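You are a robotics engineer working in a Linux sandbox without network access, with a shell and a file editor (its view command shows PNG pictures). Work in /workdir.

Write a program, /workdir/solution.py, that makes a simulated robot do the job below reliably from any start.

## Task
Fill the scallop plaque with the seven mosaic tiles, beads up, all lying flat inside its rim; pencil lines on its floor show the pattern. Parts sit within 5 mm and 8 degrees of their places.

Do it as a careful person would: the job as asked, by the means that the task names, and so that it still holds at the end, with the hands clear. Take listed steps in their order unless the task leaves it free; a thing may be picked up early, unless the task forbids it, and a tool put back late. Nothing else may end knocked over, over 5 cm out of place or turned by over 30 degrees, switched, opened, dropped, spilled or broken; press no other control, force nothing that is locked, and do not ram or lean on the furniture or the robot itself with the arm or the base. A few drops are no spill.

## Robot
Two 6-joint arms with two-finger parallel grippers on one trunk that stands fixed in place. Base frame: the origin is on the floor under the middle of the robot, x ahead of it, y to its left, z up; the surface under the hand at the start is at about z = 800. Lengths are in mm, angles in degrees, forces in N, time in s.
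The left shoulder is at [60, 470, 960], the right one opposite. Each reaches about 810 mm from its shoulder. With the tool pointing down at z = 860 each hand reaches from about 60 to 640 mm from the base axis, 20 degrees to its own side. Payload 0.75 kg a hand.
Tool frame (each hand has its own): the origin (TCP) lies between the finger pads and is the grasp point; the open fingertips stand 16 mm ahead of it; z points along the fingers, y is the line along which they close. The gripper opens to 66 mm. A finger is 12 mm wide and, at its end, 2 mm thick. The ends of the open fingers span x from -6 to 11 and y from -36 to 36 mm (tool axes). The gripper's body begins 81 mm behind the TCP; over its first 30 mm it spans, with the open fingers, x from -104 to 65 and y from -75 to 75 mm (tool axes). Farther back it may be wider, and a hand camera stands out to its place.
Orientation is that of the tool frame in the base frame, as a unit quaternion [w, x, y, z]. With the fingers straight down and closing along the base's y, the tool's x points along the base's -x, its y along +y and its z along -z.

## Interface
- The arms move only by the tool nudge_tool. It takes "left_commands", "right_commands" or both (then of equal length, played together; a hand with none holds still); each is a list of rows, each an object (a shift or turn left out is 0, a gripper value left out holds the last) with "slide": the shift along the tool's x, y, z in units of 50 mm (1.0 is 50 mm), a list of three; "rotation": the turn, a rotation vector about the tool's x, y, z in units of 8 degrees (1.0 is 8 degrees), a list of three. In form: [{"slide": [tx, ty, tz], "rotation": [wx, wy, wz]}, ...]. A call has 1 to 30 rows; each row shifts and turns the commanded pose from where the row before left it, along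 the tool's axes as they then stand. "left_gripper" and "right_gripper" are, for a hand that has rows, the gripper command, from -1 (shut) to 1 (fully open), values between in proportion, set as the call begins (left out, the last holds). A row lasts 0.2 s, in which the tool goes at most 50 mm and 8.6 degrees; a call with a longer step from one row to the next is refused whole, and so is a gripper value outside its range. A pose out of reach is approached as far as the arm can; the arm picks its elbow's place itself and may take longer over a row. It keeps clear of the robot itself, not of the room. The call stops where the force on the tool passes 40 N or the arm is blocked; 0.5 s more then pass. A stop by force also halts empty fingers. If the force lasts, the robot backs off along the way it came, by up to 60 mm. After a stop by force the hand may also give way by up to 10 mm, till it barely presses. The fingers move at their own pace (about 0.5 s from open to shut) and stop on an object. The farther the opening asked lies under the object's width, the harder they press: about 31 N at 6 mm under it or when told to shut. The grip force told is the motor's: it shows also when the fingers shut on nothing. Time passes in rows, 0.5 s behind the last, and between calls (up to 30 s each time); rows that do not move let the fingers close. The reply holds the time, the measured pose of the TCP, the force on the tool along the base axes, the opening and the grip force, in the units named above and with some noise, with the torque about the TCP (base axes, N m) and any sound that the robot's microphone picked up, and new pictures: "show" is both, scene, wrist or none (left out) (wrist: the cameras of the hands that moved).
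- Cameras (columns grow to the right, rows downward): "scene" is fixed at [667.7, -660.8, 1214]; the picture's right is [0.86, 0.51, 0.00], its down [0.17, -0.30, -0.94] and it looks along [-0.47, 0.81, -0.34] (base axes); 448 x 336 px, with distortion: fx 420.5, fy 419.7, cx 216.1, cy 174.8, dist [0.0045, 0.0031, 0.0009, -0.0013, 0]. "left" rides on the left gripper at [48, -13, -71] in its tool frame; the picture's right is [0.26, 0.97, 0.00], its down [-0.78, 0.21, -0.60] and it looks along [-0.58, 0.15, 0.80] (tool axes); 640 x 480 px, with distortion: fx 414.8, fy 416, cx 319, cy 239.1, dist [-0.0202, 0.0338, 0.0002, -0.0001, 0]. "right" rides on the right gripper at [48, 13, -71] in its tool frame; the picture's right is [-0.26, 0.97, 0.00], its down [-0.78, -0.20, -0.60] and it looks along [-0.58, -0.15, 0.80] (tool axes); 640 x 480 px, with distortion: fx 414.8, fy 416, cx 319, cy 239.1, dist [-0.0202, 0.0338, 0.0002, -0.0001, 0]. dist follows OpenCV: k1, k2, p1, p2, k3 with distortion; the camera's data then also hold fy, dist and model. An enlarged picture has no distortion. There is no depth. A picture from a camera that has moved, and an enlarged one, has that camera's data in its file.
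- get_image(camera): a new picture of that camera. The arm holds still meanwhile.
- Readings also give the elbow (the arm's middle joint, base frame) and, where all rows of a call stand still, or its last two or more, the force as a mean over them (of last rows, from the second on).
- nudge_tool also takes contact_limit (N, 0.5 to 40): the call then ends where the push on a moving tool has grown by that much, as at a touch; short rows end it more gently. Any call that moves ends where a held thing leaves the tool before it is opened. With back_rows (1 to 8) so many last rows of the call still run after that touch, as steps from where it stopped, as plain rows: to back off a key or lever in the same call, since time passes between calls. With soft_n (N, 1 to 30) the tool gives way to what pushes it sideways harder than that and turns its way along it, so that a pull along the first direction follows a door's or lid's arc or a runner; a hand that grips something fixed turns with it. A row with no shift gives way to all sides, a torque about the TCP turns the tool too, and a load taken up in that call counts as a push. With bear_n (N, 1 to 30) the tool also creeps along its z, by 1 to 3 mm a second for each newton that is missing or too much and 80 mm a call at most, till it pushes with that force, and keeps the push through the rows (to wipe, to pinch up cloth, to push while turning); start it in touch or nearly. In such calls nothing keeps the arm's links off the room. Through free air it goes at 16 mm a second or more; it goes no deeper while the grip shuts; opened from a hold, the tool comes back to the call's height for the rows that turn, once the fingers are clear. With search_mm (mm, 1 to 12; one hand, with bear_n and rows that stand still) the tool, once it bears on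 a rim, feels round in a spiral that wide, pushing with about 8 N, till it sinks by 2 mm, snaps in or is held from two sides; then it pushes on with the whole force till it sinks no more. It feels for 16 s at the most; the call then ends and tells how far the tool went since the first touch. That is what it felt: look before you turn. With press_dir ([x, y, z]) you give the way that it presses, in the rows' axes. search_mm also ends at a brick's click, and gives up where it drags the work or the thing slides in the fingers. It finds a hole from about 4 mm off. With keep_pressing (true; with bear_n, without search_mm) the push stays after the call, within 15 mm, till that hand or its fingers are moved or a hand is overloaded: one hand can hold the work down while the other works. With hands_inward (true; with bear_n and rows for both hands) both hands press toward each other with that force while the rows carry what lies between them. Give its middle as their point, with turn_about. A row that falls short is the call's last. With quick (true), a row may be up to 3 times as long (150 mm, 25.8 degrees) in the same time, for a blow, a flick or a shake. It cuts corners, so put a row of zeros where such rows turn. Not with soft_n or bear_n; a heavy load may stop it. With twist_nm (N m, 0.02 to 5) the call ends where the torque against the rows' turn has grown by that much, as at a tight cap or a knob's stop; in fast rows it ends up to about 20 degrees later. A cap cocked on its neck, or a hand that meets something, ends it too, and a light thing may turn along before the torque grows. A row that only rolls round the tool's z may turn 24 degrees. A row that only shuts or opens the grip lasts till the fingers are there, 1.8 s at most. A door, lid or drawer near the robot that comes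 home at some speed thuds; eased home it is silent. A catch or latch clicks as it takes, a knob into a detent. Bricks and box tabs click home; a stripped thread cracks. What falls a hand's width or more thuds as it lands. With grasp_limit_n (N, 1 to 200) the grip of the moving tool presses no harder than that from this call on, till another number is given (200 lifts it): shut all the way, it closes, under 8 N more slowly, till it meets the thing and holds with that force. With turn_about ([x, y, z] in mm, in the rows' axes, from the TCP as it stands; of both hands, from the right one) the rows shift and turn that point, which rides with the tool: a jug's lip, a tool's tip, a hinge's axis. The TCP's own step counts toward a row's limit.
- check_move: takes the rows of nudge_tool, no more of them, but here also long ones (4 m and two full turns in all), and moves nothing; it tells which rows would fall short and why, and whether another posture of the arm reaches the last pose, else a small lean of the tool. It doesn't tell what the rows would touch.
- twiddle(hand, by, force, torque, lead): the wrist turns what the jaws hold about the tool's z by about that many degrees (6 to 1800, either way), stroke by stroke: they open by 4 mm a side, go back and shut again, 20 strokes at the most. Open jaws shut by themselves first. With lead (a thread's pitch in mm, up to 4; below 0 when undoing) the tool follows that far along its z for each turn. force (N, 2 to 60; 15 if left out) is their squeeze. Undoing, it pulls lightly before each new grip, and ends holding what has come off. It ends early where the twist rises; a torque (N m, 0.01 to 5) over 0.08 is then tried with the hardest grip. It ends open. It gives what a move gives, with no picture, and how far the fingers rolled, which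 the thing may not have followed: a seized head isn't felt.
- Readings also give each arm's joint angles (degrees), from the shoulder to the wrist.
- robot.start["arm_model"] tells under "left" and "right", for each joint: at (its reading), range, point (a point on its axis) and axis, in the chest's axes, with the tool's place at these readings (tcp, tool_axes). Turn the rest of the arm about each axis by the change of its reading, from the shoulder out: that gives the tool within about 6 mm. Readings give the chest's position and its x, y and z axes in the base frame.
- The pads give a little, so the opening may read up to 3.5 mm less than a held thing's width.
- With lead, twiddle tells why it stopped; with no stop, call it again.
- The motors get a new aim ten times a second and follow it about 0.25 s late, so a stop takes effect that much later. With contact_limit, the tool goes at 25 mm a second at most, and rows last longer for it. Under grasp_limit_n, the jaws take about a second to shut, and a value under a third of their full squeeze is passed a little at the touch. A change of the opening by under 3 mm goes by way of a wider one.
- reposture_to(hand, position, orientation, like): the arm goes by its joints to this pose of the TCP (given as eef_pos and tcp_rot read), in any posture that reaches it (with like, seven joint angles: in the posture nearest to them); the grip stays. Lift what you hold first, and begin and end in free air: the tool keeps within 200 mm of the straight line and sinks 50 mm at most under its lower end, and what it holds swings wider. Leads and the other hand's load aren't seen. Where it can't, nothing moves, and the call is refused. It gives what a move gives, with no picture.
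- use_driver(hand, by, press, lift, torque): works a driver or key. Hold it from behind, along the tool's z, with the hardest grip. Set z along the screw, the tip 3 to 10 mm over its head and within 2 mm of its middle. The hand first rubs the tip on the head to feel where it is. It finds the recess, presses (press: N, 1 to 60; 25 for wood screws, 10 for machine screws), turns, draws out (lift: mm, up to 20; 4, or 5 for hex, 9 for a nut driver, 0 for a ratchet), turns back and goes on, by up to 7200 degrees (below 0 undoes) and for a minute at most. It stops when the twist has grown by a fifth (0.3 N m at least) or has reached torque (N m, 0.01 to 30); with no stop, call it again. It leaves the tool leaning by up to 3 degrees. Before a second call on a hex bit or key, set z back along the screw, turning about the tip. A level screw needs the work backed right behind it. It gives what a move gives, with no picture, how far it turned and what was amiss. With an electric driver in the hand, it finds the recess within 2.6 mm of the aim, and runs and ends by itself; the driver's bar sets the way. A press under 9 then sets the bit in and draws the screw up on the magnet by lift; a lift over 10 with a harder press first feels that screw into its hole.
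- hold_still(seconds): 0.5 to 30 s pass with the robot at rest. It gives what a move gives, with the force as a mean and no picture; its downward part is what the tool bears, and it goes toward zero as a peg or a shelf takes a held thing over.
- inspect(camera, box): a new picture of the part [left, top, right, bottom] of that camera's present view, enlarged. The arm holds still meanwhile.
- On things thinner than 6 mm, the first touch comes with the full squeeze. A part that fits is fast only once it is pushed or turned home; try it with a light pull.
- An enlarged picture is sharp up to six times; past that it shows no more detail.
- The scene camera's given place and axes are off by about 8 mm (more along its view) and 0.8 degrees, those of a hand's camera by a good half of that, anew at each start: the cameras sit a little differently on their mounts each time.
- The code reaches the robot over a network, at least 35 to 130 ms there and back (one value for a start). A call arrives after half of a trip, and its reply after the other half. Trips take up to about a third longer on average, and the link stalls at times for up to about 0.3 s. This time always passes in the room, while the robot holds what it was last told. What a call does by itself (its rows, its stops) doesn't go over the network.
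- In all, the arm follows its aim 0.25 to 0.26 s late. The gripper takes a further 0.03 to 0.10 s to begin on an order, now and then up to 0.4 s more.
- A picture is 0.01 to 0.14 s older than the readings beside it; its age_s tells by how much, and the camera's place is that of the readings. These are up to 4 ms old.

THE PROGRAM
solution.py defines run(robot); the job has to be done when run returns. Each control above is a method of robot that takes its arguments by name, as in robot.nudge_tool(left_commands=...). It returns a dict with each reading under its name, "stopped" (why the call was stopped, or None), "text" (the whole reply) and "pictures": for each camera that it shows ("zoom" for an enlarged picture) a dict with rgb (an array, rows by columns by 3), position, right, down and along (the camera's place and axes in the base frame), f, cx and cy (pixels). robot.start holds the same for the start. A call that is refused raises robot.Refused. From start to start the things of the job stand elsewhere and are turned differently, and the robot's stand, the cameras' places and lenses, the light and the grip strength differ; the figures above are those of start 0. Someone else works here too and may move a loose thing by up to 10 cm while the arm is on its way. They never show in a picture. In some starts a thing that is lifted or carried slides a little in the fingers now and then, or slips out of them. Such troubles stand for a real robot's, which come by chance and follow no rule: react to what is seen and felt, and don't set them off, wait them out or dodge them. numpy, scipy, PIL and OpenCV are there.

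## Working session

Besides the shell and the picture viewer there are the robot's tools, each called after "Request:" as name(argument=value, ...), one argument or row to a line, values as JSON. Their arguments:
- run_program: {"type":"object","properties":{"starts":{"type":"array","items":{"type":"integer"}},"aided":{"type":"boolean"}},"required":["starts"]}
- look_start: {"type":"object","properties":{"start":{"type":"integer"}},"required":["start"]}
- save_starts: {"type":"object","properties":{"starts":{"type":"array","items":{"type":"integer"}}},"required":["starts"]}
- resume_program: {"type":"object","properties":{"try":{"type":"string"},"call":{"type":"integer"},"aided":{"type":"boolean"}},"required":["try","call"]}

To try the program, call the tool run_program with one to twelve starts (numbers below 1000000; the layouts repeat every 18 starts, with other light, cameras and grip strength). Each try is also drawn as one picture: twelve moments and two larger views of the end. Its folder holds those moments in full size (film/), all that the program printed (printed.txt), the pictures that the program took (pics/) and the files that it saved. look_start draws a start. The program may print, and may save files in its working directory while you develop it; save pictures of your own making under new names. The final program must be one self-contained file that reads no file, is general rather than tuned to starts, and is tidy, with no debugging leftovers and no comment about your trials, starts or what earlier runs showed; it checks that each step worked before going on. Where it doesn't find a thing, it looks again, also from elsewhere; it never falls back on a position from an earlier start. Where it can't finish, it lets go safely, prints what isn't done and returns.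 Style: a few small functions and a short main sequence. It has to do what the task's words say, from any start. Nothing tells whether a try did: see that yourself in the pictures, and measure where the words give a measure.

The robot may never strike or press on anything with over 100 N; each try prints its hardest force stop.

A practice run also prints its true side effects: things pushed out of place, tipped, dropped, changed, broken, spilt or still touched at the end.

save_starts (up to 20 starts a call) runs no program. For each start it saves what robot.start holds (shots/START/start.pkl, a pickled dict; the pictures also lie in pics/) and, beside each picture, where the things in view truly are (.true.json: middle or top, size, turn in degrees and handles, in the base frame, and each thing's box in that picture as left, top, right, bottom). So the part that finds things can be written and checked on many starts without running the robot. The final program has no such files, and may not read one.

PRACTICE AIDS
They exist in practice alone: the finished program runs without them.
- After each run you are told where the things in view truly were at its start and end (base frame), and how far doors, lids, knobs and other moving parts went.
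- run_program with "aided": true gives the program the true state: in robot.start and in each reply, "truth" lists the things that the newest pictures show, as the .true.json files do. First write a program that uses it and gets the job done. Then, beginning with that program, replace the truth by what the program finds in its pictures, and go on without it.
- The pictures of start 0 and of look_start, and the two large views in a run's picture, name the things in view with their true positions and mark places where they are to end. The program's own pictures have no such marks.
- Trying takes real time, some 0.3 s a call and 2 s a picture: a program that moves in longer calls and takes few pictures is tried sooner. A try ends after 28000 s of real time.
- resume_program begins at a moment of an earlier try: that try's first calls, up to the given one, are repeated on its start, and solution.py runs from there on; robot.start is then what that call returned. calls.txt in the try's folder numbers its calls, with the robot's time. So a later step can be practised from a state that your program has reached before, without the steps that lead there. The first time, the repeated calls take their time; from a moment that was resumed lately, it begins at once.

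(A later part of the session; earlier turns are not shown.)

```bash
cd /workdir/dev; cat src/a_geo.py src/b_vis.py
```

```text
"""Fill the scallop plaque with its seven mosaic tiles.

Each tile is taken by its bead and guided into its cell by the hand's camera: models of the
tiles and of the plaque are fitted to the edges in the pictures. A tile that no arm can bring
to its cell in one go is set down on a free spot of the table and taken up anew.
Lengths are in mm, angles in degrees, and poses are 4 x 4 matrices.
"""
import itertools
from operator import itemgetter

import cv2
import numpy as np
from numpy.linalg import inv, norm
from scipy.optimize import minimize
from scipy.spatial.transform import Rotation

FIRST = itemgetter(0)


class Setback(Exception):
    """A step did not work out; the tile has to be looked for and tried again."""


# ---------------------------------------------------------------- poses

def pose(shift=(0, 0, 0), turn=(0, 0, 0)):
    matrix = np.eye(4)
    matrix[:3, :3] = Rotation.from_rotvec(turn, degrees=True).as_matrix()
    matrix[:3, 3] = shift
    return matrix


def flat(x, y, z, yaw=0):
    return pose((x, y, z), (0, 0, yaw))


def up(height):
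    return flat(0, 0, height)


def yaw_of(place):
    return np.degrees(np.arctan2(place[1, 0], place[0, 0]))


def between(a, b):
    """The shift and the turn that lead from pose a to pose b, in the axes of a."""
    step = inv(a) @ b
    return np.r_[step[:3, 3], Rotation.from_matrix(step[:3, :3]).as_rotvec(degrees=True)]


def apply(matrix, points):
    return points @ matrix[:3, :3].T + matrix[:3, 3]


def at_height(polygon, z):
    return np.c_[polygon, np.full(len(polygon), z)]


def circle(radius, corners):
    angle = np.arange(corners) * 2 * np.pi / corners
    return radius * np.c_[np.cos(angle), np.sin(angle)]


def mirrored(half):
    return np.r_[half, np.array(half)[::-1] * (-1, 1)]


def sides(polygon):
    """Outward normals and offsets of the sides of a counter-clockwise polygon."""
    normals = (np.roll(polygon, -1, 0) - polygon)[:, ::-1] * (1, -1)
    normals /= norm(normals, axis=1, keepdims=True)
    return normals, (normals * polygon).sum(1)


# ---------------------------------------------------------------- the parts

TABLE, FLOOR, RIM = 800., 16., 22.5
THICK, BEAD, BEAD_TOP, BEAD_RADIUS, CAP_RADIUS = 6.5, 15., 22.8, 9., 5.
WELL = mirrored([(24.24, -65.46), (81.05, 2.94), (67.57, 31.88), (44.97, 53.4), (15.77, 65.05)])
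SHELL = mirrored([
    (41.5, -78.7), (44.7, -75.5), (44.7, -58.3), (89.2, -4.7), (91.6, -.4), (92.1, 3.6), (89.2, 12.1), (89.7, 15.8),
    (89.3, 21), (87, 26.6), (84.4, 29.9), (79.1, 34), (76.3, 38.9), (72.7, 42.8), (69.6, 51), (65.7, 55.1),
    (60.9, 57.8), (54.9, 59.4), (49.6, 63.5), (46, 65.1), (41.8, 70.2), (36.3, 73.7), (30.7, 75), (22.7, 74.3),
    (18.9, 75.6), (12.4, 76.3), (7.5, 79.2), (2.5, 80.7)])
HUBS = np.array([(-28.75, -34.99), (21.68, -24.39), (23.42, 5.98), (20.11, 11.01), (-10.78, 20.53), (-23.21, 12.44)])
SPOKES = np.array([(-37.48, -45.33), (38.18, -45.62), (79.6, 5.96), (40.56, 55.46), (-13.53, 64.79), (-68.3, 23.73)])
# name: hue, chroma, place of the bead and outline of the tile in the plaque; in the order of laying
TILES = {
    'yellow': (89, 48, (1.2, -47.1), [(-23.9, -64.7), (23.9, -64.7), (38.6, -47), (21.5, -24.9), (-28.5, -35.4), (-38.4, -47.2)]),
    'teal': (192, 25, (-48.7, -6.1), [(-70.5, 23.8), (-80.2, 3.1), (-39.1, -46.4), (-29.2, -34.8), (-23.8, 12.1)]),
    'blue': (273, 26, (45.3, -13.3), [(39.3, -46.2), (80.2, 3.1), (79.1, 5.5), (23.9, 5.5), (22.2, -24.2)]),
    'purple': (304, 35, (-34.5, 36), [(-14, 64.3), (-15.6, 64.3), (-44.6, 52.8), (-66.9, 31.4), (-70.1, 24.7), (-23.3, 13), (-11.3, 20.8)]),
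    'orange': (52, 44, (48.1, 23.9), [(78.6, 6.5), (66.9, 31.4), (44.6, 52.8), (40.6, 54.3), (20.7, 11.1), (23.7, 6.5)]),
    'green': (140, 36, (10.1, 41.2), [(39.7, 54.7), (15.6, 64.3), (-13, 64.3), (-10.3, 20.9), (19.8, 11.6)]),
    'pink': (24, 25, (-3, -7.3), [(-28.2, -34.4), (21.2, -24), (22.9, 5.8), (19.8, 10.6), (-10.7, 20), (-22.7, 12.1)]),
}
COLOUR = {name: tile[:2] for name, tile in TILES.items()} | {'gold': (88, 42), 'wood': (91, 13)}
CELL = {name: flat(*tile[2], FLOOR) for name, tile in TILES.items()}
OUTLINE = {name: np.subtract(tile[3], tile[2]) for name, tile in TILES.items()}
FINGER = np.array([(-6.6, 33.85, -4.3), (-1.3, 32.75, 15.2), (8.6, 32.75, 15.2), (8.6, 34.35, 15.2), (13, 41.4, -4.3)])


def edge_points(path, closed=True, trim=1.2, facing=(-1, 1)):
    """Points along a path, with its direction; the channel of an edge is higher to its left.

    The edge counts only where the cosine between its right side and the way to the eye is in facing.
    """
    rows = []
    for a, b in zip(path, np.roll(path, -1, 0) if closed else path[1:]):
        length = norm(b - a)
        way = (b - a) / length
        spots = np.arange(trim + (length - 2 * trim) % 1.5 / 2, length - trim, 1.5) if trim else [length / 2]
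        rows += [np.r_[a + way * spot, way, facing] for spot in spots]
    return np.array(rows)


def prism(polygon, bottom, top, grow=0.):
    """A convex solid as rows of planes (normal, offset)."""
    normals, offsets = sides(polygon)
    return np.r_[np.c_[normals, 0 * offsets, offsets + grow], [(0, 0, 1, top + grow), (0, 0, -1, grow - bottom)]]


def plaque_edges():
    strokes = [*zip(HUBS, np.roll(HUBS, -1, 0)), *zip(HUBS, SPOKES)]
    parts = [edge_points(at_height(WELL[::-1], RIM))]
    for stroke in strokes:
        for line in np.array(stroke), np.array(stroke[::-1]):
            parts.append(edge_points(at_height(line - .45 * sides(line)[0][0], FLOOR + .3), False, 3))
    return {'light': np.concatenate(parts), 'wood': edge_points(at_height(SHELL, RIM))}


def tile_edges(name):
    """The glazed sides lose their colour at a grazing view; then the colour ends at the upper edge."""
    slab = [edge_points(at_height(OUTLINE[name], z), facing=facing) for z, facing in ((THICK, (-1, .45)), (0, (.36, 1)))]
    return {name: np.concatenate(slab), 'gold': edge_points(at_height(circle(CAP_RADIUS, 30), BEAD_TOP), trim=0)}


def solids(name, grow):
    if name == 'plaque':
        inner = zip(WELL, np.roll(WELL, -1, 0))
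        return [prism(np.array([a, a * 1.12, b * 1.12, b]), 0, RIM, -.3) for a, b in inner]
    return [prism(OUTLINE[name], 0, THICK, grow), prism(circle(BEAD_RADIUS + 1, 10), THICK, BEAD_TOP - .5)]


def askew_poses(name):
    """How a dropped tile may lie, one side lowest: propped up, on edge, bead down, or level on its bead."""
    rests = []
    for (x, y), offset in zip(*sides(OUTLINE[name])):
        bead_down = 180 - np.degrees(np.arctan2(BEAD_TOP - THICK, offset - .8 * BEAD_RADIUS))
        for slope in 25, 35, 45, 60, 75, 90, 105, bead_down, 179.9:
            rests.append(pose(turn=(0, slope, 0)) @ flat(0, 0, 0, -np.degrees(np.arctan2(y, x))))
    return np.concatenate([flat(0, 0, 0, yaw) @ np.array(rests) for yaw in range(0, 360, 5)])


EDGES = {name: tile_edges(name) for name in TILES} | {'plaque': plaque_edges()}
EDGES['fingers'] = {'dark': np.r_[edge_points(FINGER[::-1], False, .6), edge_points(FINGER * (1, -1, 1), False, .6)]}


# ---------------------------------------------------------------- seeing

def white_of(picture):
    rgb = picture['rgb'].reshape(-1, 3) / 255
    level = rgb.min(1)
    return np.median(rgb[level >= np.percentile(level, 80)], 0)


def camera_of(picture):
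    axes = np.c_[picture['right'], picture['down'], picture['along']]
    return pose(picture['position'], Rotation.from_matrix(axes).as_rotvec(degrees=True))


class View:
    """A picture without distortion and colour cast, with the pose of its camera."""

    def __init__(self, picture, white):
        f, cx, cy, rgb = picture['f'], picture['cx'], picture['cy'], picture['rgb']
        self.lens = np.array([(f, 0, cx), (0, f, cy), (0, 0, 1.)])
        lens = np.array([(f, 0, cx), (0, picture.get('fy', f), cy), (0, 0, 1.)])
        maps = cv2.initUndistortRectifyMap(lens, picture.get('dist'), None, self.lens, rgb.shape[1::-1], cv2.CV_32F)
        rgb = cv2.remap(np.float32(rgb / 255 * .8 / white), *maps, cv2.INTER_LINEAR, borderMode=cv2.BORDER_REPLICATE)
        self.lab = cv2.cvtColor(cv2.GaussianBlur(rgb, (0, 0), .7), cv2.COLOR_RGB2Lab)
        self.chroma = norm(self.lab[..., 1:], axis=2)
        dark = np.uint8((self.lab[..., 0] < 28) & (self.chroma < 7) | (self.lab[..., 0] < 14))
        self.hidden = cv2.dilate(cv2.morphologyEx(dark, cv2.MORPH_OPEN, np.ones((9, 9))), np.ones((9, 9))) > 0
        self.camera = camera_of(picture)
        self.channels = {'dark': -self.lab[..., 0] / 40}

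    def channel(self, name):
        """How much of a colour each pixel has; NaN where the robot hides the view."""
        if name not in self.channels:
            if name == 'light':
                level = self.lab[..., 0] / 30
            elif name == 'tinted':
                level = self.chroma / 16
            else:
                hue, chroma = COLOUR[name]
                turned = (self.lab[..., 1] + 1j * self.lab[..., 2]) * np.exp(-1j * np.radians(hue))
                level = np.clip((turned.real - 1.3 * np.maximum(abs(turned.imag) - 3, 0)) / chroma, 0, 1.3)
                level += (name == 'wood') * self.lab[..., 0] / 30
            self.channels[name] = np.float32(np.where(self.hidden, np.nan, level))
        return self.channels[name]

    def project(self, points):
        rays = apply(inv(self.camera), points) @ self.lens.T
        return rays[..., :2] / np.maximum(rays[..., 2:], 1)

    def sample(self, image, pixels):
        return cv2.remap(image, np.float32(pixels), None, cv2.INTER_LINEAR, borderValue=np.nan)


def in_sight(points, eye, blockers):
    """Which points can be seen from the eye past the given (name, pose, growth) of things."""
    clear = np.ones(len(points), bool)
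    for name, place, grow in blockers:
        start, end = apply(inv(place), points), apply(inv(place), eye)
        for planes in solids(name, grow):
            slope = (end - start) @ planes[:, :3].T + 1e-9
            cut = (planes[:, 3] - start @ planes[:, :3].T) / slope
            clear &= np.where(slope < 0, cut, 0).max(1).clip(0) >= np.where(slope > 0, cut, 1).min(1)
    return clear


def edge_offsets(view, channel, points, ways, reach):
    """For edge points in camera axes: the way to the picture's edge, its gradient and its weight."""
    slant = points[:, :2] / points[:, 2:]
    normal = (ways[:, :2] - slant * ways[:, 2:])[:, ::-1] * (-1, 1)
    normal /= norm(normal, axis=1, keepdims=True)
    scale = view.lens[0, 0] / points[:, 2:]
    sigma = np.maximum(reach * scale, 1.1)
    steps = np.linspace(-3, 3, 41) * sigma
    pixels = (slant * view.lens[0, 0] + view.lens[:2, 2])[:, None] + steps[..., None] * normal[:, None]
    profile = view.sample(view.channel(channel), pixels)
    drop = np.nan_to_num(-np.diff(profile) - .012 * np.diff(steps)).clip(0)
    steps = (steps[:, 1:] + steps[:, :-1]) / 2
    pull = drop * np.exp(-.5 * (steps / sigma) ** 2)
    mass = pull.sum(1)
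    offset = (pull * steps).sum(1) / (mass + 1e-6) / scale[:, 0]
    weight = np.where(np.isnan(profile[:, 20]), np.nan, mass ** 2 / (mass ** 2 + .15 ** 2))
    return offset, np.c_[normal, -(normal * slant).sum(1)], weight


def fit(view, guess, members, slack, reach=4., around=None, mirroring=False):
    """Fit a rigid group of things, {name: pose in the group}, to the edges in a view.

    slack tells how far the guess may be off along and about each axis, around holds other things
    that may be in the way, and mirroring says that no side of a tile shows its own colour. Gives
    the pose, the share of the edge points in sight that lie on an edge, and their number.
    """
    parts = [(channel, apply(spot, edge[:, :3]), edge[:, 3:6] @ spot[:3, :3].T, edge[:, 6:])
             for name, spot in members.items() for channel, edge in EDGES[name].items()]
    points, along, facing = (np.concatenate(column) for column in list(zip(*parts))[1:])
    place, firmness = guess, np.diag(.7 ** 2 / np.square(slack))
    for step, sigma in enumerate(np.r_[np.geomspace(reach, .3, 14), [.3] * 4]):
        to_camera = inv(view.camera) @ place
        if step % 6 == 0:
            eye = inv(to_camera)[:3, 3]
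            blockers = [(name, spot, -.3) for name, spot in members.items() if name != 'fingers']
            blockers += [(name, inv(place) @ spot, margin) for name, (spot, margin) in (around or {}).items()]
            cosine = np.cross(eye - points, along)[:, 2] / norm(eye - points, axis=1) * (not mirroring)
            seen = in_sight(points, eye, blockers) & (cosine >= facing[:, 0]) & (cosine <= facing[:, 1])
        found = [edge_offsets(view, channel, apply(to_camera, spots), ways @ to_camera[:3, :3].T, sigma)
                 for channel, spots, ways, _ in parts]
        offset, gradient, weight = map(np.concatenate, zip(*found))
        used = seen & ~np.isnan(weight)
        gradient = gradient @ to_camera[:3, :3]
        rows = np.c_[gradient, np.radians(np.cross(points, gradient))][used]
        weighted = rows.T * weight[used]
        change = np.linalg.solve(weighted @ rows + firmness, weighted @ offset[used] + firmness @ between(place, guess))
        place = place @ pose(change[:3], change[3:])
    return place, weight[used].sum() / (used.sum() + 10), int(used.sum())


def fit_held(view, tool, name, last, reach, around):
    """Fit a tile whose bead lies between the finger pads; gives the share found and its pose in the tool."""
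    def starting(held, reach, mirroring=False):
        x, _, z = apply(held, np.array([0, 0, BEAD]))
        pivot = pose((x, 0, z), (0, np.degrees(np.arctan2(held[0, 2], held[2, 2])), 0))
        seat, slack = flat(0, 0, -BEAD, yaw_of(inv(pivot) @ held)), np.array((1, .3, 1, .2, 1, 2)) * reach
        place, share, _ = fit(view, tool @ pivot, {name: seat}, slack, reach, around, mirroring)
        return share, inv(tool) @ place @ seat

    best = starting(last, reach)
    if best[0] < .65:
        best = max(best, starting(last, .8, mirroring=True), key=FIRST)
    if best[0] < .55:
        slid = max((starting(pose((0, 0, sunk), (0, tilt, 0)) @ last, 3.) for sunk in (0, 5) for tilt in (0, -10, 10)), key=FIRST)
        best = slid if slid[0] > best[0] + .1 else best
    return best


def guesses(view, name, near, radius):
    """Places near a point where the colours look like the thing lying flat, the best first."""
    if name == 'plaque':
        outline, channel, top, pitch, hole = SHELL, 'tinted', RIM - 4, 4., 0
    else:
        outline, channel, top, pitch, hole = OUTLINE[name], name, THICK, 2., 6
    half, count = 28, int(radius / pitch) + 28
    grid = np.stack(np.meshgrid(*[np.arange(-count, count + 1) * pitch] * 2, [top]), -1)[:, :, 0] + near
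    ground = np.nan_to_num((view.sample(view.channel(channel), view.project(grid)) - .38) * 4).clip(-1, 1)
    peaks = []
    for yaw in range(0, 360, 8):
        corners = apply(flat(0, 0, 0, yaw), at_height(outline, 0))[:, :2] / pitch + half
        inside = cv2.fillPoly(np.zeros((2 * half + 1,) * 2, np.float32), [np.int32(corners * 16)], 1, shift=4)
        stamp = cv2.circle(2 * inside - cv2.dilate(inside, np.ones((9, 9))), (half, half), hole, 0, -1)
        _, score, _, (i, j) = cv2.minMaxLoc(cv2.matchTemplate(ground, stamp / abs(stamp).sum(), cv2.TM_CCORR))
        peaks.append((score, flat(*grid[j + half, i + half] - (0, 0, top), yaw)))
    tops = [now for before, now, after in zip(peaks[-1:] + peaks, peaks, peaks[1:] + peaks)
            if now[0] >= max(before[0], after[0])]
    tops.sort(key=lambda peak: -peak[0])
    return [place for score, place in tops[:5] if score > max(.35, tops[0][0] - .2)]


def likeness(view, name, place):
    """How well the patch of a tile's colour covers its face at a pose; 0 with another hue or with no bead."""
    bead = view.project(apply(place, at_height(circle(.8 * BEAD_RADIUS, 16), BEAD_TOP - 1)))
    if (view.sample(view.channel(name), bead[None]) > .5).mean() > .45:
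        return 0
    face = np.array(list(itertools.product(range(-60, 60, 2), range(-60, 60, 2), [THICK])))
    eye, (normals, offsets) = apply(inv(place), view.camera[:3, 3]), sides(OUTLINE[name])
    under = face + (face - eye) * THICK / (eye[2] - THICK)
    beyond, beyond_foot = ((points[:, :2] @ normals.T - offsets).max(1) for points in (face, under))
    pixels = view.project(apply(place, face))[None]
    level = view.sample(view.channel(name), pixels)[0]
    seen = ~np.isnan(level) & in_sight(face + (0, 0, .5), eye, [(name, np.eye(4), -.3)])
    inside, outside = seen & (beyond < 0), seen & (0 < beyond) & (beyond < 12) & (beyond_foot > 0)
    _, a, b = view.sample(view.lab, pixels)[0][inside].sum(0)
    if abs((np.degrees(np.arctan2(b, a)) - COLOUR[name][0] + 180) % 360 - 180) > 16 or not inside.any():
        return 0
    return 1 - ((level[inside] < .38).sum() + (level[outside] > .38).sum()) / inside.sum()


def locate(view, name, near, radius, members=None, around=None):
    """The pose of a thing that lies at or near a pose, or None if it does not show clearly."""
    best, best_score = None, 0
    for guess in [near, *guesses(view, name, near[:3, 3], radius)]:
        reach, least = (5., 200) if name == 'plaque' else (3., 70)
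        place, share, count = fit(view, guess, members or {name: np.eye(4)}, (20, 20, 12, 3, 3, 15), reach, around)
        if share > .58 and count > least and abs(place[2, 3] - TABLE - 10) < 45:
            alike = 1 if name == 'plaque' else likeness(view, name, place)
            if alike > .5 and share + alike > best_score:
                best, best_score = place, share + alike
    return best


def colour_patch(view, name, near):
    """The outline of the largest patch of a tile's colour near a point, and where on the table it is."""
    patches = cv2.findContours(np.uint8(view.channel(name) > .38), cv2.RETR_EXTERNAL, cv2.CHAIN_APPROX_NONE)[0]
    found = []
    for patch in patches:
        ray = view.camera[:3, :3] @ inv(view.lens) @ np.r_[patch[:, 0].mean(0), 1]
        depth = (TABLE + 15 - view.camera[2, 3]) / ray[2]
        point, area = view.camera[:3, 3] + depth * ray, cv2.contourArea(patch) * (depth / view.lens[0, 0]) ** 2
        if 200 < area < 4000 and depth > 0:
            found.append((area / (1 + (norm(point - near) / 80) ** 4), patch[:, 0], point))
    if not found:
        raise Setback(f'the {name} tile is nowhere to be seen')
    return max(found, key=FIRST)[1:]


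def match_askew(view, name, near):
    """The poses of a tile lying askew that cover the patch of its colour, and how badly each does."""
    patch, point = colour_patch(view, name, near)
    ways = circle(1, 24)
    ways = ways[~np.isnan(view.sample(view.channel(name), [patch[(patch @ ways.T).argmax(0)] + 3 * ways])[0])]
    extent, scale = (patch @ ways.T).max(0) + .5, apply(inv(view.camera), point)[2] / view.lens[0, 0]
    rows = np.c_[ways, (ways @ view.lens[:2, 2] - extent) / view.lens[0, 0]] @ view.camera[:3, :3].T
    corners = np.array([(0, 0, 10, 1), (0, 0, BEAD_TOP, 1), *((x, y, z, 1) for x, y in OUTLINE[name] for z in (0, THICK))])
    places = flat(*point) @ askew_poses(name)
    for _ in range(5):
        spots = (corners @ places.transpose(0, 2, 1))[..., :3]
        pixels = view.project(spots)
        error = np.c_[(extent - (pixels[:, 2:] @ ways.T).max(1)) * scale, .3 * (TABLE - spots[..., 2].min(1))]
        places[:, :3, 3] += error @ np.linalg.pinv(np.r_[rows, [(0, 0, .3)]]).T
    facing = places[:, :3, 2] @ (view.camera[:3, 3] - point) / norm(view.camera[:3, 3] - point)
    coloured = view.sample(view.channel(name), pixels[None, :, 0])[0] > .5
    return places, np.minimum((error ** 2).mean(1) + 4 * np.where(coloured, facing > .3, facing < -.4), 9)
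```

```bash
cd /workdir/dev; cat src/c_arm.py
```

```text
# ---------------------------------------------------------------- the arms

SHOULDER = {'left': (60, 470, 960), 'right': (60, -470, 960)}
UPPER_ARM, FOREARM, HAND = 305.94, 300., 200.
LOWEST, HIGHEST = np.array([(-170, -85, 4, -170, 8, -174), (170, 80.5, 160, 170, 125, 174)])
DOWN = pose(turn=(0, 180, 0))
WIDE, NARROW, CARRY = 66, 34, 62
BODY = np.array([(x, y, -81, 1) for x in (-104, 65) for y in (-75, 75)])


def joints(side, tools):
    """Swing, lift, bend, roll, pitch and spin of an arm for tool poses; the bend is 0 out of reach."""
    x, y, z = np.moveaxis(tools[..., :3, 3] - HAND * tools[..., :3, 2] - SHOULDER[side], -1, 0)
    bend = np.arccos(np.clip((x * x + y * y + z * z - UPPER_ARM ** 2 - FOREARM ** 2) / (2 * UPPER_ARM * FOREARM), -1, 1))
    lift = np.arctan2(np.hypot(x, y), z) - np.arctan2(FOREARM * np.sin(bend), UPPER_ARM + FOREARM * np.cos(bend))
    swing = np.arctan2(y, x)
    forearm = Rotation.from_euler('ZY', np.stack([swing, lift + bend], -1).reshape(-1, 2)).inv().as_matrix()
    hand = forearm.reshape(*x.shape, 3, 3) @ tools[..., :3, :3]
    roll, spin = np.arctan2(hand[..., 1, 2], hand[..., 0, 2]), np.arctan2(hand[..., 2, 1], -hand[..., 2, 0])
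    return np.degrees(np.stack([swing, lift, bend, roll, np.arccos(hand[..., 2, 2].clip(-1, 1)), spin], -1))


def tool_at(side, angles):
    swing, lift, bend, roll, pitch, spin = angles
    return (flat(*SHOULDER[side], swing) @ pose(turn=(0, lift, 0)) @ pose((0, 0, UPPER_ARM), (0, bend, 0))
            @ flat(0, 0, FOREARM, roll) @ pose(turn=(0, pitch, 0)) @ flat(0, 0, HAND, spin))


def yielding(angles):
    """The lead that each joint's aim needs to bear the arm's weight, and the further lead that gets it moving."""
    load = np.sin(np.radians(angles[1])) + .6 * np.sin(np.radians(angles[1] + angles[2]))
    return np.array((0, -1.24 * load, -.3, 0, 0, 0)), np.array((.16, .52 + .5 * abs(load), .37, .15, .15, .1))


class Arm:
    """One arm with its camera. Its joints droop and stick, so their aim has to lead the goal."""

    def __init__(self, robot, side):
        self.robot, self.side = robot, side
        self.read(robot.start)
        self.white = white_of(robot.start['pictures'][side])
        self.mount = inv(self.tool) @ camera_of(robot.start['pictures'][side])
        self.mount_error = None
        self.aim, self.bias, self.shut = None, np.zeros(6), False

    def read(self, reply):
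        w, *axis = reply[self.side + '_tcp_rot']
        self.tool = pose(reply[self.side + '_eef_pos'], Rotation.from_quat([*axis, w]).as_rotvec(degrees=True))
        self.angles = joints(self.side, self.tool)
        self.gap = reply[self.side + '_finger_gap']
        return reply

    def view(self, picture):
        """The view of a picture; the open fingers in it tell how the camera sits on its mount."""
        self.tool = camera_of(picture) @ inv(self.mount)
        view = View(picture, self.white)
        if self.mount_error is None and self.gap > WIDE - 1:
            fingers, share, _ = fit(view, self.tool, {'fingers': np.eye(4)}, (4, 4, 4, .2, .2, .2), 5.)
            self.mount_error = inv(fingers) @ self.tool if share > .7 else None
        if self.mount_error is not None:
            view.camera = self.tool @ self.mount_error @ self.mount
        return view

    def look(self):
        return self.view(self.robot.get_image(camera=self.side)['pictures'][self.side])

    def look_closely(self, point, half):
        """An enlarged view round a point, reaching half pixels to each side."""
        column, row = self.look().project(point[None])[0].clip((half, .75 * half), (640 - half, 480 - .75 * half))
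        box = [int(column - half), int(row - .75 * half), int(column + half), int(row + .75 * half)]
        return self.view(self.robot.inspect(camera=self.side, box=box)['pictures']['zoom'])

    def take_over(self):
        """Give the arm a known aim, a little above where it is."""
        goal = up(20) @ self.tool
        *axis, w = Rotation.from_matrix(goal[:3, :3]).as_quat().tolist()
        self.aim = joints(self.side, goal)
        try:
            self.read(self.robot.reposture_to(hand=self.side, position=goal[:3, 3].tolist(), orientation=[w, *axis]))
        except self.robot.Refused:
            self.aim = self.angles + yielding(self.angles)[0]

    def rows(self, aim, speed):
        """The rows that take the aim evenly in the joints to a new one, with no dip on the way."""
        for count in itertools.count(1):
            path = np.array([tool_at(self.side, angles) for angles in np.linspace(self.aim, aim, count + 1)])
            path[:, 2, 3] = np.maximum(path[:, 2, 3], np.linspace(path[0, 2, 3], path[-1, 2, 3], count + 1) - 3)
            steps = np.array([between(a, b) for a, b in zip(path, path[1:])])
            if norm(steps[:, :3], axis=1).max() <= speed / 5 and norm(steps[:, 3:], axis=1).max() <= 8.4:
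                self.aim = aim
                return [{'slide': (step[:3] / 50).tolist(), 'rotation': (step[3:] / 8).tolist()} for step in steps]

    def give_up(self, why):
        self.take_over()
        return Setback(f'the {self.side} arm {why}')

    def play(self, rows, gap):
        grip = {} if gap is None else {self.side + '_gripper': 2 * gap / WIDE - 1}
        for first in range(0, len(rows), 30):
            try:
                reply = self.read(self.robot.nudge_tool(**{self.side + '_commands': rows[first:first + 30]}, **grip))
            except self.robot.Refused as refusal:
                raise self.give_up(f'refused a move: {refusal}')
            if reply['stopped']:
                raise self.give_up(f"was stopped: {reply['stopped']}")

    def grip(self, gap):
        self.shut = gap == 0
        self.play([{}] * 4, gap)

    def step(self, goal, gap=None, speed=200., learn=True):
        """One move to a goal. In free air, what is left of the way tells how the joints' aim is biased."""
        start, end = self.angles, joints(self.side, goal).clip(LOWEST, HIGHEST)
        if norm(between(goal, tool_at(self.side, end))) > 15:
            raise Setback(f'the {self.side} arm does not reach there')
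        rows = []
        for angles, pace in (start, 240), (end, speed):
            sag, sticking = yielding(angles)
            aim = angles + sag + self.bias + sticking * np.clip((end - start) / .12, -1, 1)
            rows += self.rows(aim.clip(LOWEST, HIGHEST), pace)
        self.play(rows + [{}] * 2, gap)
        if abs(self.angles - end).max() > 8:
            raise self.give_up('did not follow')
        if learn:
            lead, moved = self.aim - self.angles - sag, self.angles - start
            sliding = np.clip((abs(moved) - .18) / .15, 0, 1)
            stuck = self.bias.clip(lead - sticking, lead + sticking)
            self.bias += .2 * (sliding * (lead - sticking * np.sign(moved)) + (1 - sliding) * stuck - self.bias)

    def go(self, goal, within=6., **options):
        for _ in range(2):
            self.step(goal, **options)
            if norm(self.tool[:3, 3] - goal[:3, 3]) < within:
                break

    def travel(self, goal):
        """Go to a pose high over the table, straight up first if the hand is low; an empty hand opens wide."""
        if self.tool[2, 3] < TABLE + CARRY + 10:
            self.go(up(TABLE + CARRY + 25 - self.tool[2, 3]) @ self.tool, speed=120)
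        self.go(goal, 10, gap=None if self.shut else WIDE)

    def touch_down(self, goal):
        """Sink toward the goal in short steps until the hand no longer follows; tells if it met something."""
        for height in np.arange(self.tool[2, 3] - goal[2, 3] - 3, 0, -3):
            self.step(up(height) @ goal, learn=False)
            if self.tool[2, 3] - goal[2, 3] - height > 5:
                return True
        return False


# ---------------------------------------------------------------- planning

YAWS, LEANS = np.array(list(itertools.product(range(0, 360, 15), (0, 9, -9, 17, -17, 24, -24, -30, -35)))).T
ATTITUDES = np.array([flat(0, 0, 0, yaw) @ DOWN @ pose(turn=(0, lean, 0)) for yaw, lean in zip(YAWS, LEANS)])
GRASPS = np.array([up(THICK + 10 + .05 * abs(lean)) @ attitude @ flat(-3, 0, -10) for attitude, lean in zip(ATTITUDES, LEANS)])


def viewpoints(distance):
    """Tool poses, one for each attitude, from which a point shows above the fingers."""
    return up(15) @ ATTITUDES @ flat(.36 * distance - 48, 0, 71 - .93 * distance)


def strain(side, tools):
    """How awkward tool poses are for an arm; infinite where the joints or the gripper have no room to spare."""
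    angles = joints(side, tools)
    room = ((angles > LOWEST + (5, 5, 13, 5, 17, 9)) & (angles < HIGHEST - (5, 3, 5, 60, 3, 9))).all(-1)
    room &= (tools[..., 2, :] @ BODY.T).min(-1) > TABLE + 25
    return np.where(room, (np.maximum(45 - angles[..., 2], 0) / 14) ** 2 + (angles[..., 5] / 150) ** 4, np.inf)


def efforts(side, places):
    """For tile poses and each grasp: the effort of working there, and the spin of the wrist."""
    places = places[..., None, :, :]
    poses = places @ GRASPS, up(CARRY) @ places @ GRASPS, places @ viewpoints(190)
    effort = np.max([strain(side, tools) for tools in poses], 0) + (LEANS / np.where(LEANS < 0, 17, 22)) ** 2
    return effort, joints(side, poses[0])[..., 5]


def carrying(start, end, grasp=slice(None)):
    """The cost of carrying a tile with one grasp or with each, from the efforts at both ends."""
    twist = abs(start[1] - end[1])
    return (2 + start[0] + end[0] + twist / 200 + np.where(twist > 110, abs(LEANS), 0))[..., grasp]


def laying(side, plaque, name):
    """The efforts at a cell; grasps count less whose camera looks on from over the plaque."""
    effort, spin = efforts(side, plaque @ CELL[name])
    facing = ATTITUDES[:, :2, 0] @ CELL[name][:2, 3] / 50
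    return 2 * effort + (1 + facing) * .8, spin


def spots_turned(spots):
    return np.array([flat(x, y, TABLE, yaw) for x, y in spots for yaw in range(0, 360, 30)]).reshape(-1, 4, 4)


def route(place, plaque, name, spots, penalty):
    """The first leg of a tile's cheapest way to its cell: (cost, side, grasp, spot or None)."""
    starts, ends, options = {}, {}, []
    for side in SHOULDER:
        effort, spin = efforts(side, place)
        starts[side], ends[side] = (effort + penalty[side], spin), laying(side, plaque, name)
        cost = carrying(starts[side], ends[side])
        options.append((cost.min(), side, cost.argmin(), None))
    if len(spots) and min(option[0] for option in options) > 6:
        stops = spots_turned(spots[::len(spots) // 80 + 1])
        at_stops = {side: efforts(side, stops) for side in SHOULDER}
        onward = np.min([carrying(at_stops[side], ends[side]).min(1) for side in SHOULDER], 0)
        for side in SHOULDER:
            cost = carrying(starts[side], at_stops[side]) + onward.clip(0, 60)[:, None] + 2
            stop, grasp = np.unravel_index(cost.argmin(), cost.shape)
            options.append((cost.min(), side, grasp, stops[stop]))
    return min(options, key=FIRST)


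def raised_edge(name, place):
    """The top of an overturned tile, with x toward the side of its bead, and the tile's length below it."""
    corners = apply(place, at_height(OUTLINE[name], THICK / 2))
    top = np.average(corners, 0, np.exp((corners[:, 2] - TABLE) / 4))
    return flat(*top, np.degrees(np.arctan2(place[1, 2], place[0, 2]))), (top[2] - corners[:, 2].min()) / norm(place[:2, 2])


def pinch(edge, lean, spin, back=0, aside=0):
    """The tool pose round a raised edge, or drawn back from it and aside to have the tile in view."""
    return edge @ pose(turn=(0, lean, 0)) @ flat(-aside, 0, back, spin) @ DOWN @ flat(.4 * aside - 3, 0, -2)


def plan_righting(edge):
    """The arm, its lean and spin at the raised edge, and the turn after which it lets the tile tip over."""
    def cost(side, lean, spin, turn):
        tools = pinch(edge, lean, spin), pinch(edge, lean, spin, 75, 50), pinch(edge @ flat(0, 0, 0, turn), -30, spin)
        return strain(side, np.array(tools)).max() + (35 - lean) / 4 + abs(turn - 180) / 30

    plan = min(itertools.product(SHOULDER, (35, 25, 15), (90, -90), range(0, 360, 30)), key=lambda plan: cost(*plan))
    if not np.isfinite(cost(*plan)):
        raise Setback('an overturned tile is out of reach')
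    return plan


def clearances(name, place, laid):
    """The gaps that a tile at a place in the plaque leaves to the rim's sides and to the laid tiles."""
    def corners(tile, spot):
        return apply(spot, at_height(OUTLINE[tile], 0))[:, :2]

    def beyond(polygon, points):
        normals, offsets = sides(polygon)
        return (points @ normals.T - offsets).min(0).max()

    own, (normals, offsets) = corners(name, place), sides(WELL)
    others = [corners(other, spot) for other, spot in laid.items() if other != name]
    return np.r_[(offsets - own @ normals.T).min(0), [max(beyond(own, other), beyond(other, own)) for other in others]]


def best_place(name, cost):
    """The pose near a tile's cell with the least cost(pose, its offset from the cell)."""
    def at(x):
        return CELL[name] @ flat(x[0], x[1], 0, x[2])

    simplex = np.r_[np.zeros((1, 3)), np.eye(3)]
    return at(minimize(lambda x: cost(at(x), x), np.zeros(3), method='Nelder-Mead', options={'initial_simplex': simplex}).x)


def entry_place(name, laid):
    """Where a tile goes down with the most room on all sides."""
    return best_place(name, lambda place, x: np.exp(-2 * clearances(name, place, laid)).sum() + .002 * (x * x) @ (1, 1, 4))


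def room_left(name, place, laid):
    """The gaps between a tile and the cells that are still empty."""
    return clearances(name, place, {other: CELL[other] for other in TILES if other not in laid})[len(WELL):]


def snug_place(name, laid):
    """Where to push a tile, a little into the rim and its neighbours, to leave room for the others."""
    def cost(place, x):
        pressed = np.minimum(clearances(name, place, laid) + .6, 0)
        return np.exp(-.7 * room_left(name, place, laid)).sum() + 3 * pressed @ pressed + .01 * x @ x

    return best_place(name, cost)
```

```bash
cd /workdir/dev; cat src/d_job.py
```

```text
# ---------------------------------------------------------------- the job

GROUND = np.stack(np.meshgrid(np.arange(150, 660, 10.), np.arange(-380, 600, 10.), [TABLE]), -1)[:, :, 0]
MIDDLE = flat(410, 90, TABLE)
BASE_PLATE = 185    # how far the robot's own plate reaches ahead
TRIES = 12


def attempt(step, *arguments):
    """What a step gives, or True if it met a setback."""
    try:
        return step(*arguments)
    except Setback as setback:
        print(setback)
        return True


def around_point(place, radius):
    return norm(GROUND[..., :2] - place[:2, 3], axis=2) < radius


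def blockers(plaque, group, but=None, margin=.7):
    """The plaque and the tiles in it as things that may hide another."""
    return {name: (plaque @ place, margin) for name, place in group.items() if name != but}


def lies_right(name, place):
    """Whether a tile at this pose in the plaque lies flat in its cell."""
    error = between(CELL[name], place)
    return norm(error[:2]) < 4 and abs(error[5]) < 6 and norm(error[3:5]) < 3 and error[2] < 3


class Job:
    """What is known of the table, and the steps that get one tile after the other into the plaque."""

    def __init__(self, robot):
        self.arms = {side: Arm(robot, side) for side in SHOULDER}
        self.arm = self.arms['left']
        self.places = {}                                            # the plaque and the loose tiles, in the base frame
        self.missing = dict.fromkeys(('plaque', *TILES), MIDDLE)    # where to look for the things not found
        self.laid = {}                                              # the tiles that lie right, in the plaque
        self.touched = False                                        # whether they have to be inspected anew
        self.tile = self.grasp = self.held = None                   # the tile in work, its grasp, its pose in the tool
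        self.tries = dict.fromkeys(self.missing, 0)
        self.penalty = {name: {side: np.zeros(len(GRASPS)) for side in SHOULDER} for name in TILES}
        self.unseen = np.ones(GROUND.shape[:2])
        self.bare = np.zeros(GROUND.shape[:2], bool)
        self.table = np.zeros(GROUND.shape[:2], bool)               # where things have lain
        self.random = np.random.default_rng(0)
        for side, arm in self.arms.items():
            self.scan(arm.view(robot.start['pictures'][side]))
        for arm in self.arms.values():
            arm.take_over()

    # finding things

    def group(self):
        return {'plaque': np.eye(4), **self.laid}

    def lose(self, name, last_seen):
        self.places.pop(name, None)
        self.missing[name] = flat(*last_seen[:2, 3], TABLE, yaw_of(last_seen))
        self.unseen[:] = 1
        return Setback(f"the {name if name == 'plaque' else name + ' tile'} is not where it was")

    def scan(self, view):
        """Note the missing things that a view shows, and where the table is bare."""
        for name, near in list(self.missing.items()):
            place = locate(view, name, near, 520, self.group() if name == 'plaque' else None)
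            if place is not None:
                self.places[name] = place
                self.table |= around_point(place, 90 if name == 'plaque' else 45)
                del self.missing[name]
        light, tinted = (view.sample(view.channel(name), view.project(GROUND)) for name in ('light', 'tinted'))
        steep = around_point(view.camera, view.camera[2, 3] - TABLE) & ~np.isnan(light)
        self.bare[steep] = ((light > 1.8) & (tinted < .5))[steep]
        near = norm(GROUND - view.camera[:3, 3], axis=2) < 520
        self.unseen[cv2.erode(np.uint8(near & ~np.isnan(light)), np.ones((7, 7))) > 0] *= .15

    def use(self, side):
        """The arm of this side, with the other one out of its way."""
        for arm in self.arms.values():
            if arm.side != side:
                self.park(arm)
        self.arm = self.arms[side]
        return self.arm

    def park(self, arm):
        rest = flat(330, SHOULDER[arm.side][1], 1040) @ DOWN
        if norm(between(rest, arm.tool)[:3]) > 80:
            arm.travel(rest)

    def look_from_above(self, point, distance, whim=0):
        """Bring a camera to where it has a point in view; whim varies the side that it looks from."""
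        tools, costs = flat(*point[:2], TABLE) @ viewpoints(distance), {}
        for arm in [self.arm] if self.arm.shut else self.arms.values():
            turning = abs(joints(arm.side, tools)[:, 5] - arm.angles[5]) / 150
            costs[arm.side] = strain(arm.side, tools) + abs(LEANS - 17) / 15 + turning + 1.5 * (arm is not self.arm)
            costs[arm.side] -= whim * np.cos(np.radians(YAWS) - self.random.uniform(0, 2 * np.pi))
        side = min(costs, key=lambda side: costs[side].min())
        if np.isfinite(costs[side].min()):
            self.use(side).travel(tools[costs[side].argmin()])
        return self.arm

    def survey(self, at_least=0):
        """Look over the table for the missing things, first round the places where they were seen last."""
        for count in range(16):
            if count >= at_least and not self.missing:
                break
            centres = [near[:3, 3] for near in self.missing.values()] or [MIDDLE[:3, 3]]
            spread = np.min([norm((GROUND - centre) * (1, .6, 1), axis=2) for centre in centres], 0)
            worth = cv2.blur(self.unseen / (1 + (spread / 170) ** 4), (15, 15), borderType=cv2.BORDER_CONSTANT)
            point = GROUND.reshape(-1, 3)[worth.argmax()]
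            self.unseen[norm(GROUND - point, axis=2) < 80] *= .3
            self.scan(self.look_from_above(point, 340 if count < 8 else 270, count // 4).look())
        for name in self.missing:
            self.tries[name] += 3

    def free_spots(self, name):
        """Spots with room for a tile, between the places where things have lain."""
        disc = cv2.getStructuringElement(cv2.MORPH_ELLIPSE, (11, 11)).astype(np.float32)
        free = cv2.filter2D(np.float32(self.bare), -1, disc / disc.sum(), borderType=cv2.BORDER_CONSTANT) > .95
        hull = cv2.convexHull(cv2.findNonZero(np.uint8(self.table)))
        free &= (cv2.fillConvexPoly(np.zeros(free.shape), hull, 1) > 0) & (GROUND[..., 0] > BASE_PLATE + 60)
        for other, place in self.places.items():
            free &= ~around_point(place, 0 if other == name else 155 if other == 'plaque' else 100)
        return GROUND[::2, ::2][free[::2, ::2]][:, :2]

    # handling a tile

    def pick(self, target):
        """Take the tile by its bead and lift it."""
        arm, name, grasp = self.arm, self.tile, GRASPS[self.grasp]
        beside = inv(self.places[name]) @ self.places['plaque']
        arm.travel(self.places[name] @ viewpoints(190)[self.grasp])
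        place = locate(arm.look(), name, self.places[name], 130, around=blockers(self.places['plaque'], self.group()))
        if place is None:
            raise self.lose(name, self.places[name])
        self.places[name] = place
        if not np.isfinite(carrying(efforts(arm.side, place), efforts(arm.side, target), self.grasp)):
            raise Setback(f'the {name} tile needs another grasp')
        for height in 34, 21, 11, 4, 0, 0, 0:
            arm.step(up(height) @ place @ grasp, WIDE if height > 30 else NARROW, 120)
            reach, around = 4. if height > 30 else 2.5, blockers(place @ beside, self.group())
            place, share, _ = fit(arm.look(), place, {name: np.eye(4)}, (8, 8, 6, 2, 2, 5), reach, around)
            if share < .45:
                raise self.lose(name, self.places[name])
            self.places[name] = place
            if height == 0 and (abs(between(place @ grasp, arm.tool)) < (2.5, 3, 2.6, 2, 3, 4)).all():
                break
        else:
            raise Setback(f'the fingers do not get round the bead of the {name} tile')
        self.held = inv(arm.tool) @ place
        arm.grip(0)
        arm.go(up(CARRY) @ arm.tool, 10, speed=120)
        self.check_hold(arm.look(), 3.)

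    def check_hold(self, view, reach, around=None):
        """Measure how the tile sits in the fingers; gives its pose."""
        share, held = fit_held(view, self.arm.tool, self.tile, self.held, reach, around)
        if self.arm.gap < 8 or share < .3:
            raise Setback(f'the {self.tile} tile does not sit in the fingers')
        self.held = held
        return self.arm.tool @ held

    def let_go(self):
        """Ease the arm, open the fingers and draw them up past the bead."""
        self.arm.step(self.arm.tool, learn=False)
        self.places[self.tile] = self.arm.tool @ self.held
        self.held = None
        self.arm.grip(NARROW)
        self.arm.step(up(35) @ self.arm.tool, speed=100)

    def set_down(self, spot):
        """Put the held tile on a spot, which it has to meet at the table's height."""
        arm = self.arm
        self.bare &= ~around_point(spot, 30)
        arm.travel(up(CARRY) @ spot @ inv(self.held))
        attempt(self.check_hold, arm.look(), 2.)
        for height in 42, 33, 26:
            arm.step(up(height) @ spot @ inv(self.held))
        if not arm.touch_down(up(-25) @ spot @ inv(self.held)) or (arm.tool @ self.held)[2, 3] > spot[2, 3] + 14:
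            raise Setback(f'there is no free table under the {self.tile} tile')
        self.let_go()

    def put_back(self):
        """Get the hand free after a setback: set the tile down nearby, unless it has left the fingers."""
        arm, place = self.arm, self.arm.tool @ self.held
        if arm.gap < 8:
            self.held, self.touched = None, True
            arm.grip(NARROW)
            raise self.lose(self.tile, place)
        stops = np.r_[spots_turned(self.free_spots(self.tile)), [self.places[self.tile]]]
        cost = carrying((0, arm.angles[5]), efforts(arm.side, stops), self.grasp)
        cost[-1] = 50
        self.set_down(stops[np.argmin(cost + norm(stops[:, :3, 3] - place[:3, 3], axis=1) / 200)])

    def sight_overturned(self, name, misfits):
        """Look at a tile that lies bead down, add the view to the others, and give its raised edge."""
        places, misfit = match_overturned(self.arm.look(), name, self.missing[name][:3, 3])
        misfits.append(misfit.clip(0, 9))
        best = np.sum(misfits, 0).argmin()
        if len(misfits) > 3 and np.median(misfits, 0)[best] > 4:
            raise Setback(f'the {name} tile does not lie bead down')
        self.lose(name, places[best])
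        return raised_edge(name, places[best])

    def turn_over(self, name):
        """Right a tile that lies bead down: pinch its raised edge, swing it round and let it tip over."""
        misfits = []
        for distance, whim in (340, 0), (250, 4), (250, 4):
            self.look_from_above(self.missing[name][:3, 3], distance, whim)
            edge, length = self.sight_overturned(name, misfits)
        side, lean, spin, turn = plan_righting(edge)
        arm = self.use(side)
        for back, aside in (100, 65), (75, 50):
            arm.travel(pinch(edge, lean, spin, back, aside))
            edge, length = self.sight_overturned(name, misfits)
        self.touched = True
        for back in 40, 15, 0:
            arm.go(pinch(edge, lean, spin, back), gap=44, speed=100)
        release = pinch(flat(*edge[:2, 3], TABLE + .87 * length + 6, yaw_of(edge) + turn), -30, spin)
        try:
            arm.grip(0)
            if arm.gap < 2:
                raise Setback(f'the fingers missed the edge of the {name} tile')
            for goal in up(75) @ arm.tool, up(65) @ release, up(20) @ release, release:
                arm.go(goal, speed=100)
        finally:
            arm.grip(50)
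            arm.step(arm.tool @ flat(0, 0, -45), speed=60)

    # laying a tile

    def track(self, reach, search=0):
        """Look at the held tile and the plaque; gives the tile's pose in the plaque."""
        view, plaque = self.arm.look(), self.places['plaque']
        tile = self.check_hold(view, 1.5, blockers(plaque, self.group()))
        slack, around, fits = np.array((1, 1, 1, .3, .3, .4)) * reach, {self.tile: (tile, 1.5)}, []
        for x, y in sorted(itertools.product(range(-search, search + 1, 12), repeat=2), key=norm):
            fits.append(fit(view, plaque @ flat(x, y, 0), self.group(), slack, min(reach, 5), around))
            if fits[-1][1] > .73:
                break
        found, share, _ = max(fits, key=lambda found: found[1] * found[2] ** .5)
        if share < .5:
            raise self.lose('plaque', plaque)
        self.places['plaque'] = found
        return inv(found) @ tile

    def guide(self, place, height):
        """One step of the held tile toward a height over a place in the plaque; gives where it got to."""
        self.arm.step(self.places['plaque'] @ up(height) @ place @ inv(self.held), speed=100, learn=height > THICK)
        return self.track(2 if height < 25 else 4)

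    def insert(self, entry):
        """Lower the held tile by sight; tells whether it got down between the rim and its neighbours."""
        for height in 17, 12.5, 9, 5, 2, .5:
            place = self.guide(entry, height)
            if apply(place, at_height(OUTLINE[self.tile], 0))[:, 2].max() < FLOOR + 4:
                return True
            if height == 9 and clearances(self.tile, place, self.laid).min() < -.3:
                break
        self.guide(flat(*place[:2, 3], FLOOR, yaw_of(place)), 22)
        return False

    def lay(self):
        """Put the held tile into its cell and push it snug."""
        entry = entry_place(self.tile, self.laid)
        self.arm.travel(up(CARRY - 10) @ self.places['plaque'] @ entry @ inv(self.held))
        self.touched = True
        self.track(14, search=48)
        for height in 40, 30, 23:
            self.guide(entry, height)
        if not any(self.insert(entry @ flat(*self.random.normal(0, .5, 2) * (count > 2), 0)) for count in range(8)):
            raise Setback(f'the {self.tile} tile does not go in')
        snug = snug_place(self.tile, self.laid) if len(self.laid) < len(TILES) - 1 else entry
        for height in 1.2, 0, 0, 0:
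            place = self.guide(snug, height)
            if height == 0 and (room_left(self.tile, place, self.laid) > .8).all():
                break
        self.let_go()

    def inspect(self):
        """Look at the plaque from above and keep as laid only the tiles that lie flat in their cells."""
        plaque = self.places['plaque']
        loose = {name: inv(plaque) @ self.places[name] for name in TILES if name in self.places}
        group = self.group() | {name: place if lies_right(name, place) else CELL[name]
                                for name, place in loose.items() if norm(between(CELL[name], place)[:2]) < 12}
        right, wrong, seen = {}, {}, False
        for whim in 0, 2, 4:
            view = self.look_from_above(plaque[:3, 3], 300, whim).look_closely(plaque[:3, 3], 190)
            found = locate(view, 'plaque', plaque, 130, group)
            if found is None:
                continue
            plaque, seen = found, True
            for name in group.keys() - right.keys() - {'plaque'}:
                alone, around = {name: np.eye(4)}, blockers(plaque, group, name, -.3)
                place, share, _ = fit(view, plaque @ group[name], alone, (3, 3, 2, 5, 5, 4), 2., around)
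                place = inv(plaque) @ place
                if share > .45 and lies_right(name, place):
                    level = plaque @ flat(*place[:2, 3], FLOOR, yaw_of(place))
                    right[name] = inv(plaque) @ fit(view, level, alone, (3, 3, .01, .01, .01, 4), 1., around)[0]
                elif share > .6:
                    wrong[name] = place
            if len(right) == len(group) - 1:
                break
        if not seen:
            raise self.lose('plaque', plaque)
        self.places['plaque'], self.laid, self.touched = plaque, right, False
        for name in group.keys() - {'plaque'}:
            if name in right:
                self.places.pop(name, None)
            elif name in wrong:
                self.places[name] = plaque @ wrong[name]
            else:
                self.lose(name, plaque @ group[name])

    def crowder(self, name):
        """The laid tile that has to lie better before there is room for this one, if there is such a tile."""
        gaps = {other: clearances(name, CELL[name], {other: place})[-1]
                for other, place in self.laid.items() if self.tries[other] < 4}
        worst = min(gaps, key=gaps.get, default=None)
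        if worst and gaps[worst] < .5 and clearances(name, entry_place(name, self.laid), self.laid).min() < .45:
            return worst

    def advance(self, name):
        """Bring a tile one leg nearer to its cell."""
        plaque = self.places['plaque']
        if name in self.laid:
            self.places[name], self.touched = plaque @ self.laid.pop(name), True
        self.tries[name] += 1
        self.bare |= around_point(self.places[name], 60)
        cost, side, grasp, spot = route(self.places[name], plaque, name, self.free_spots(name), self.penalty[name])
        if not np.isfinite(cost):
            self.survey(4)
            raise Setback(f'the {name} tile is out of reach')
        self.use(side)
        self.tile, self.grasp = name, grasp
        self.penalty[name][side] += 3 * np.cos(np.radians(YAWS - YAWS[grasp])).clip(0) ** 4
        self.pick(plaque @ CELL[name] if spot is None else spot)
        if spot is None:
            self.lay()
        else:
            self.set_down(spot)
            self.penalty[name][side][:] = 0

    def urgency(self, name):
        """Tiles that lie askew in the plaque come first, the last one handled before the others; troublesome ones wait."""
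        apart = name not in self.places or norm(self.places[name][:2, 3] - self.places.get('plaque', MIDDLE)[:2, 3]) > 100
        return self.tries[name] // 4, apart, apart or name != self.tile

    def proceed(self):
        """Take the step that is due; tells whether there was one."""
        todo = [name for name in TILES if name not in self.laid and self.tries[name] < TRIES]
        name = min(todo, key=self.urgency, default=None)
        if 'plaque' in self.missing and self.tries['plaque'] < TRIES:
            self.survey()
        elif self.held is not None:
            self.put_back()
        elif 'plaque' in self.missing or not (name or self.touched):
            return False
        elif self.touched:
            self.inspect()
        elif name in self.missing:
            self.survey()
            if name in self.missing:
                self.turn_over(name)
        else:
            self.advance(self.crowder(name) or name)
        return True


def run(robot):
    job = Job(robot)
    attempt(job.survey, 4)
    for _ in range(150):
        if not attempt(job.proceed):
            break
    for arm in job.arms.values():
        attempt(job.park, arm)
    left = [name for name in TILES if name not in job.laid]
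    print(f"Not done: these tiles are not in their cells: {', '.join(left)}." if left else 'All seven tiles are laid.')
```

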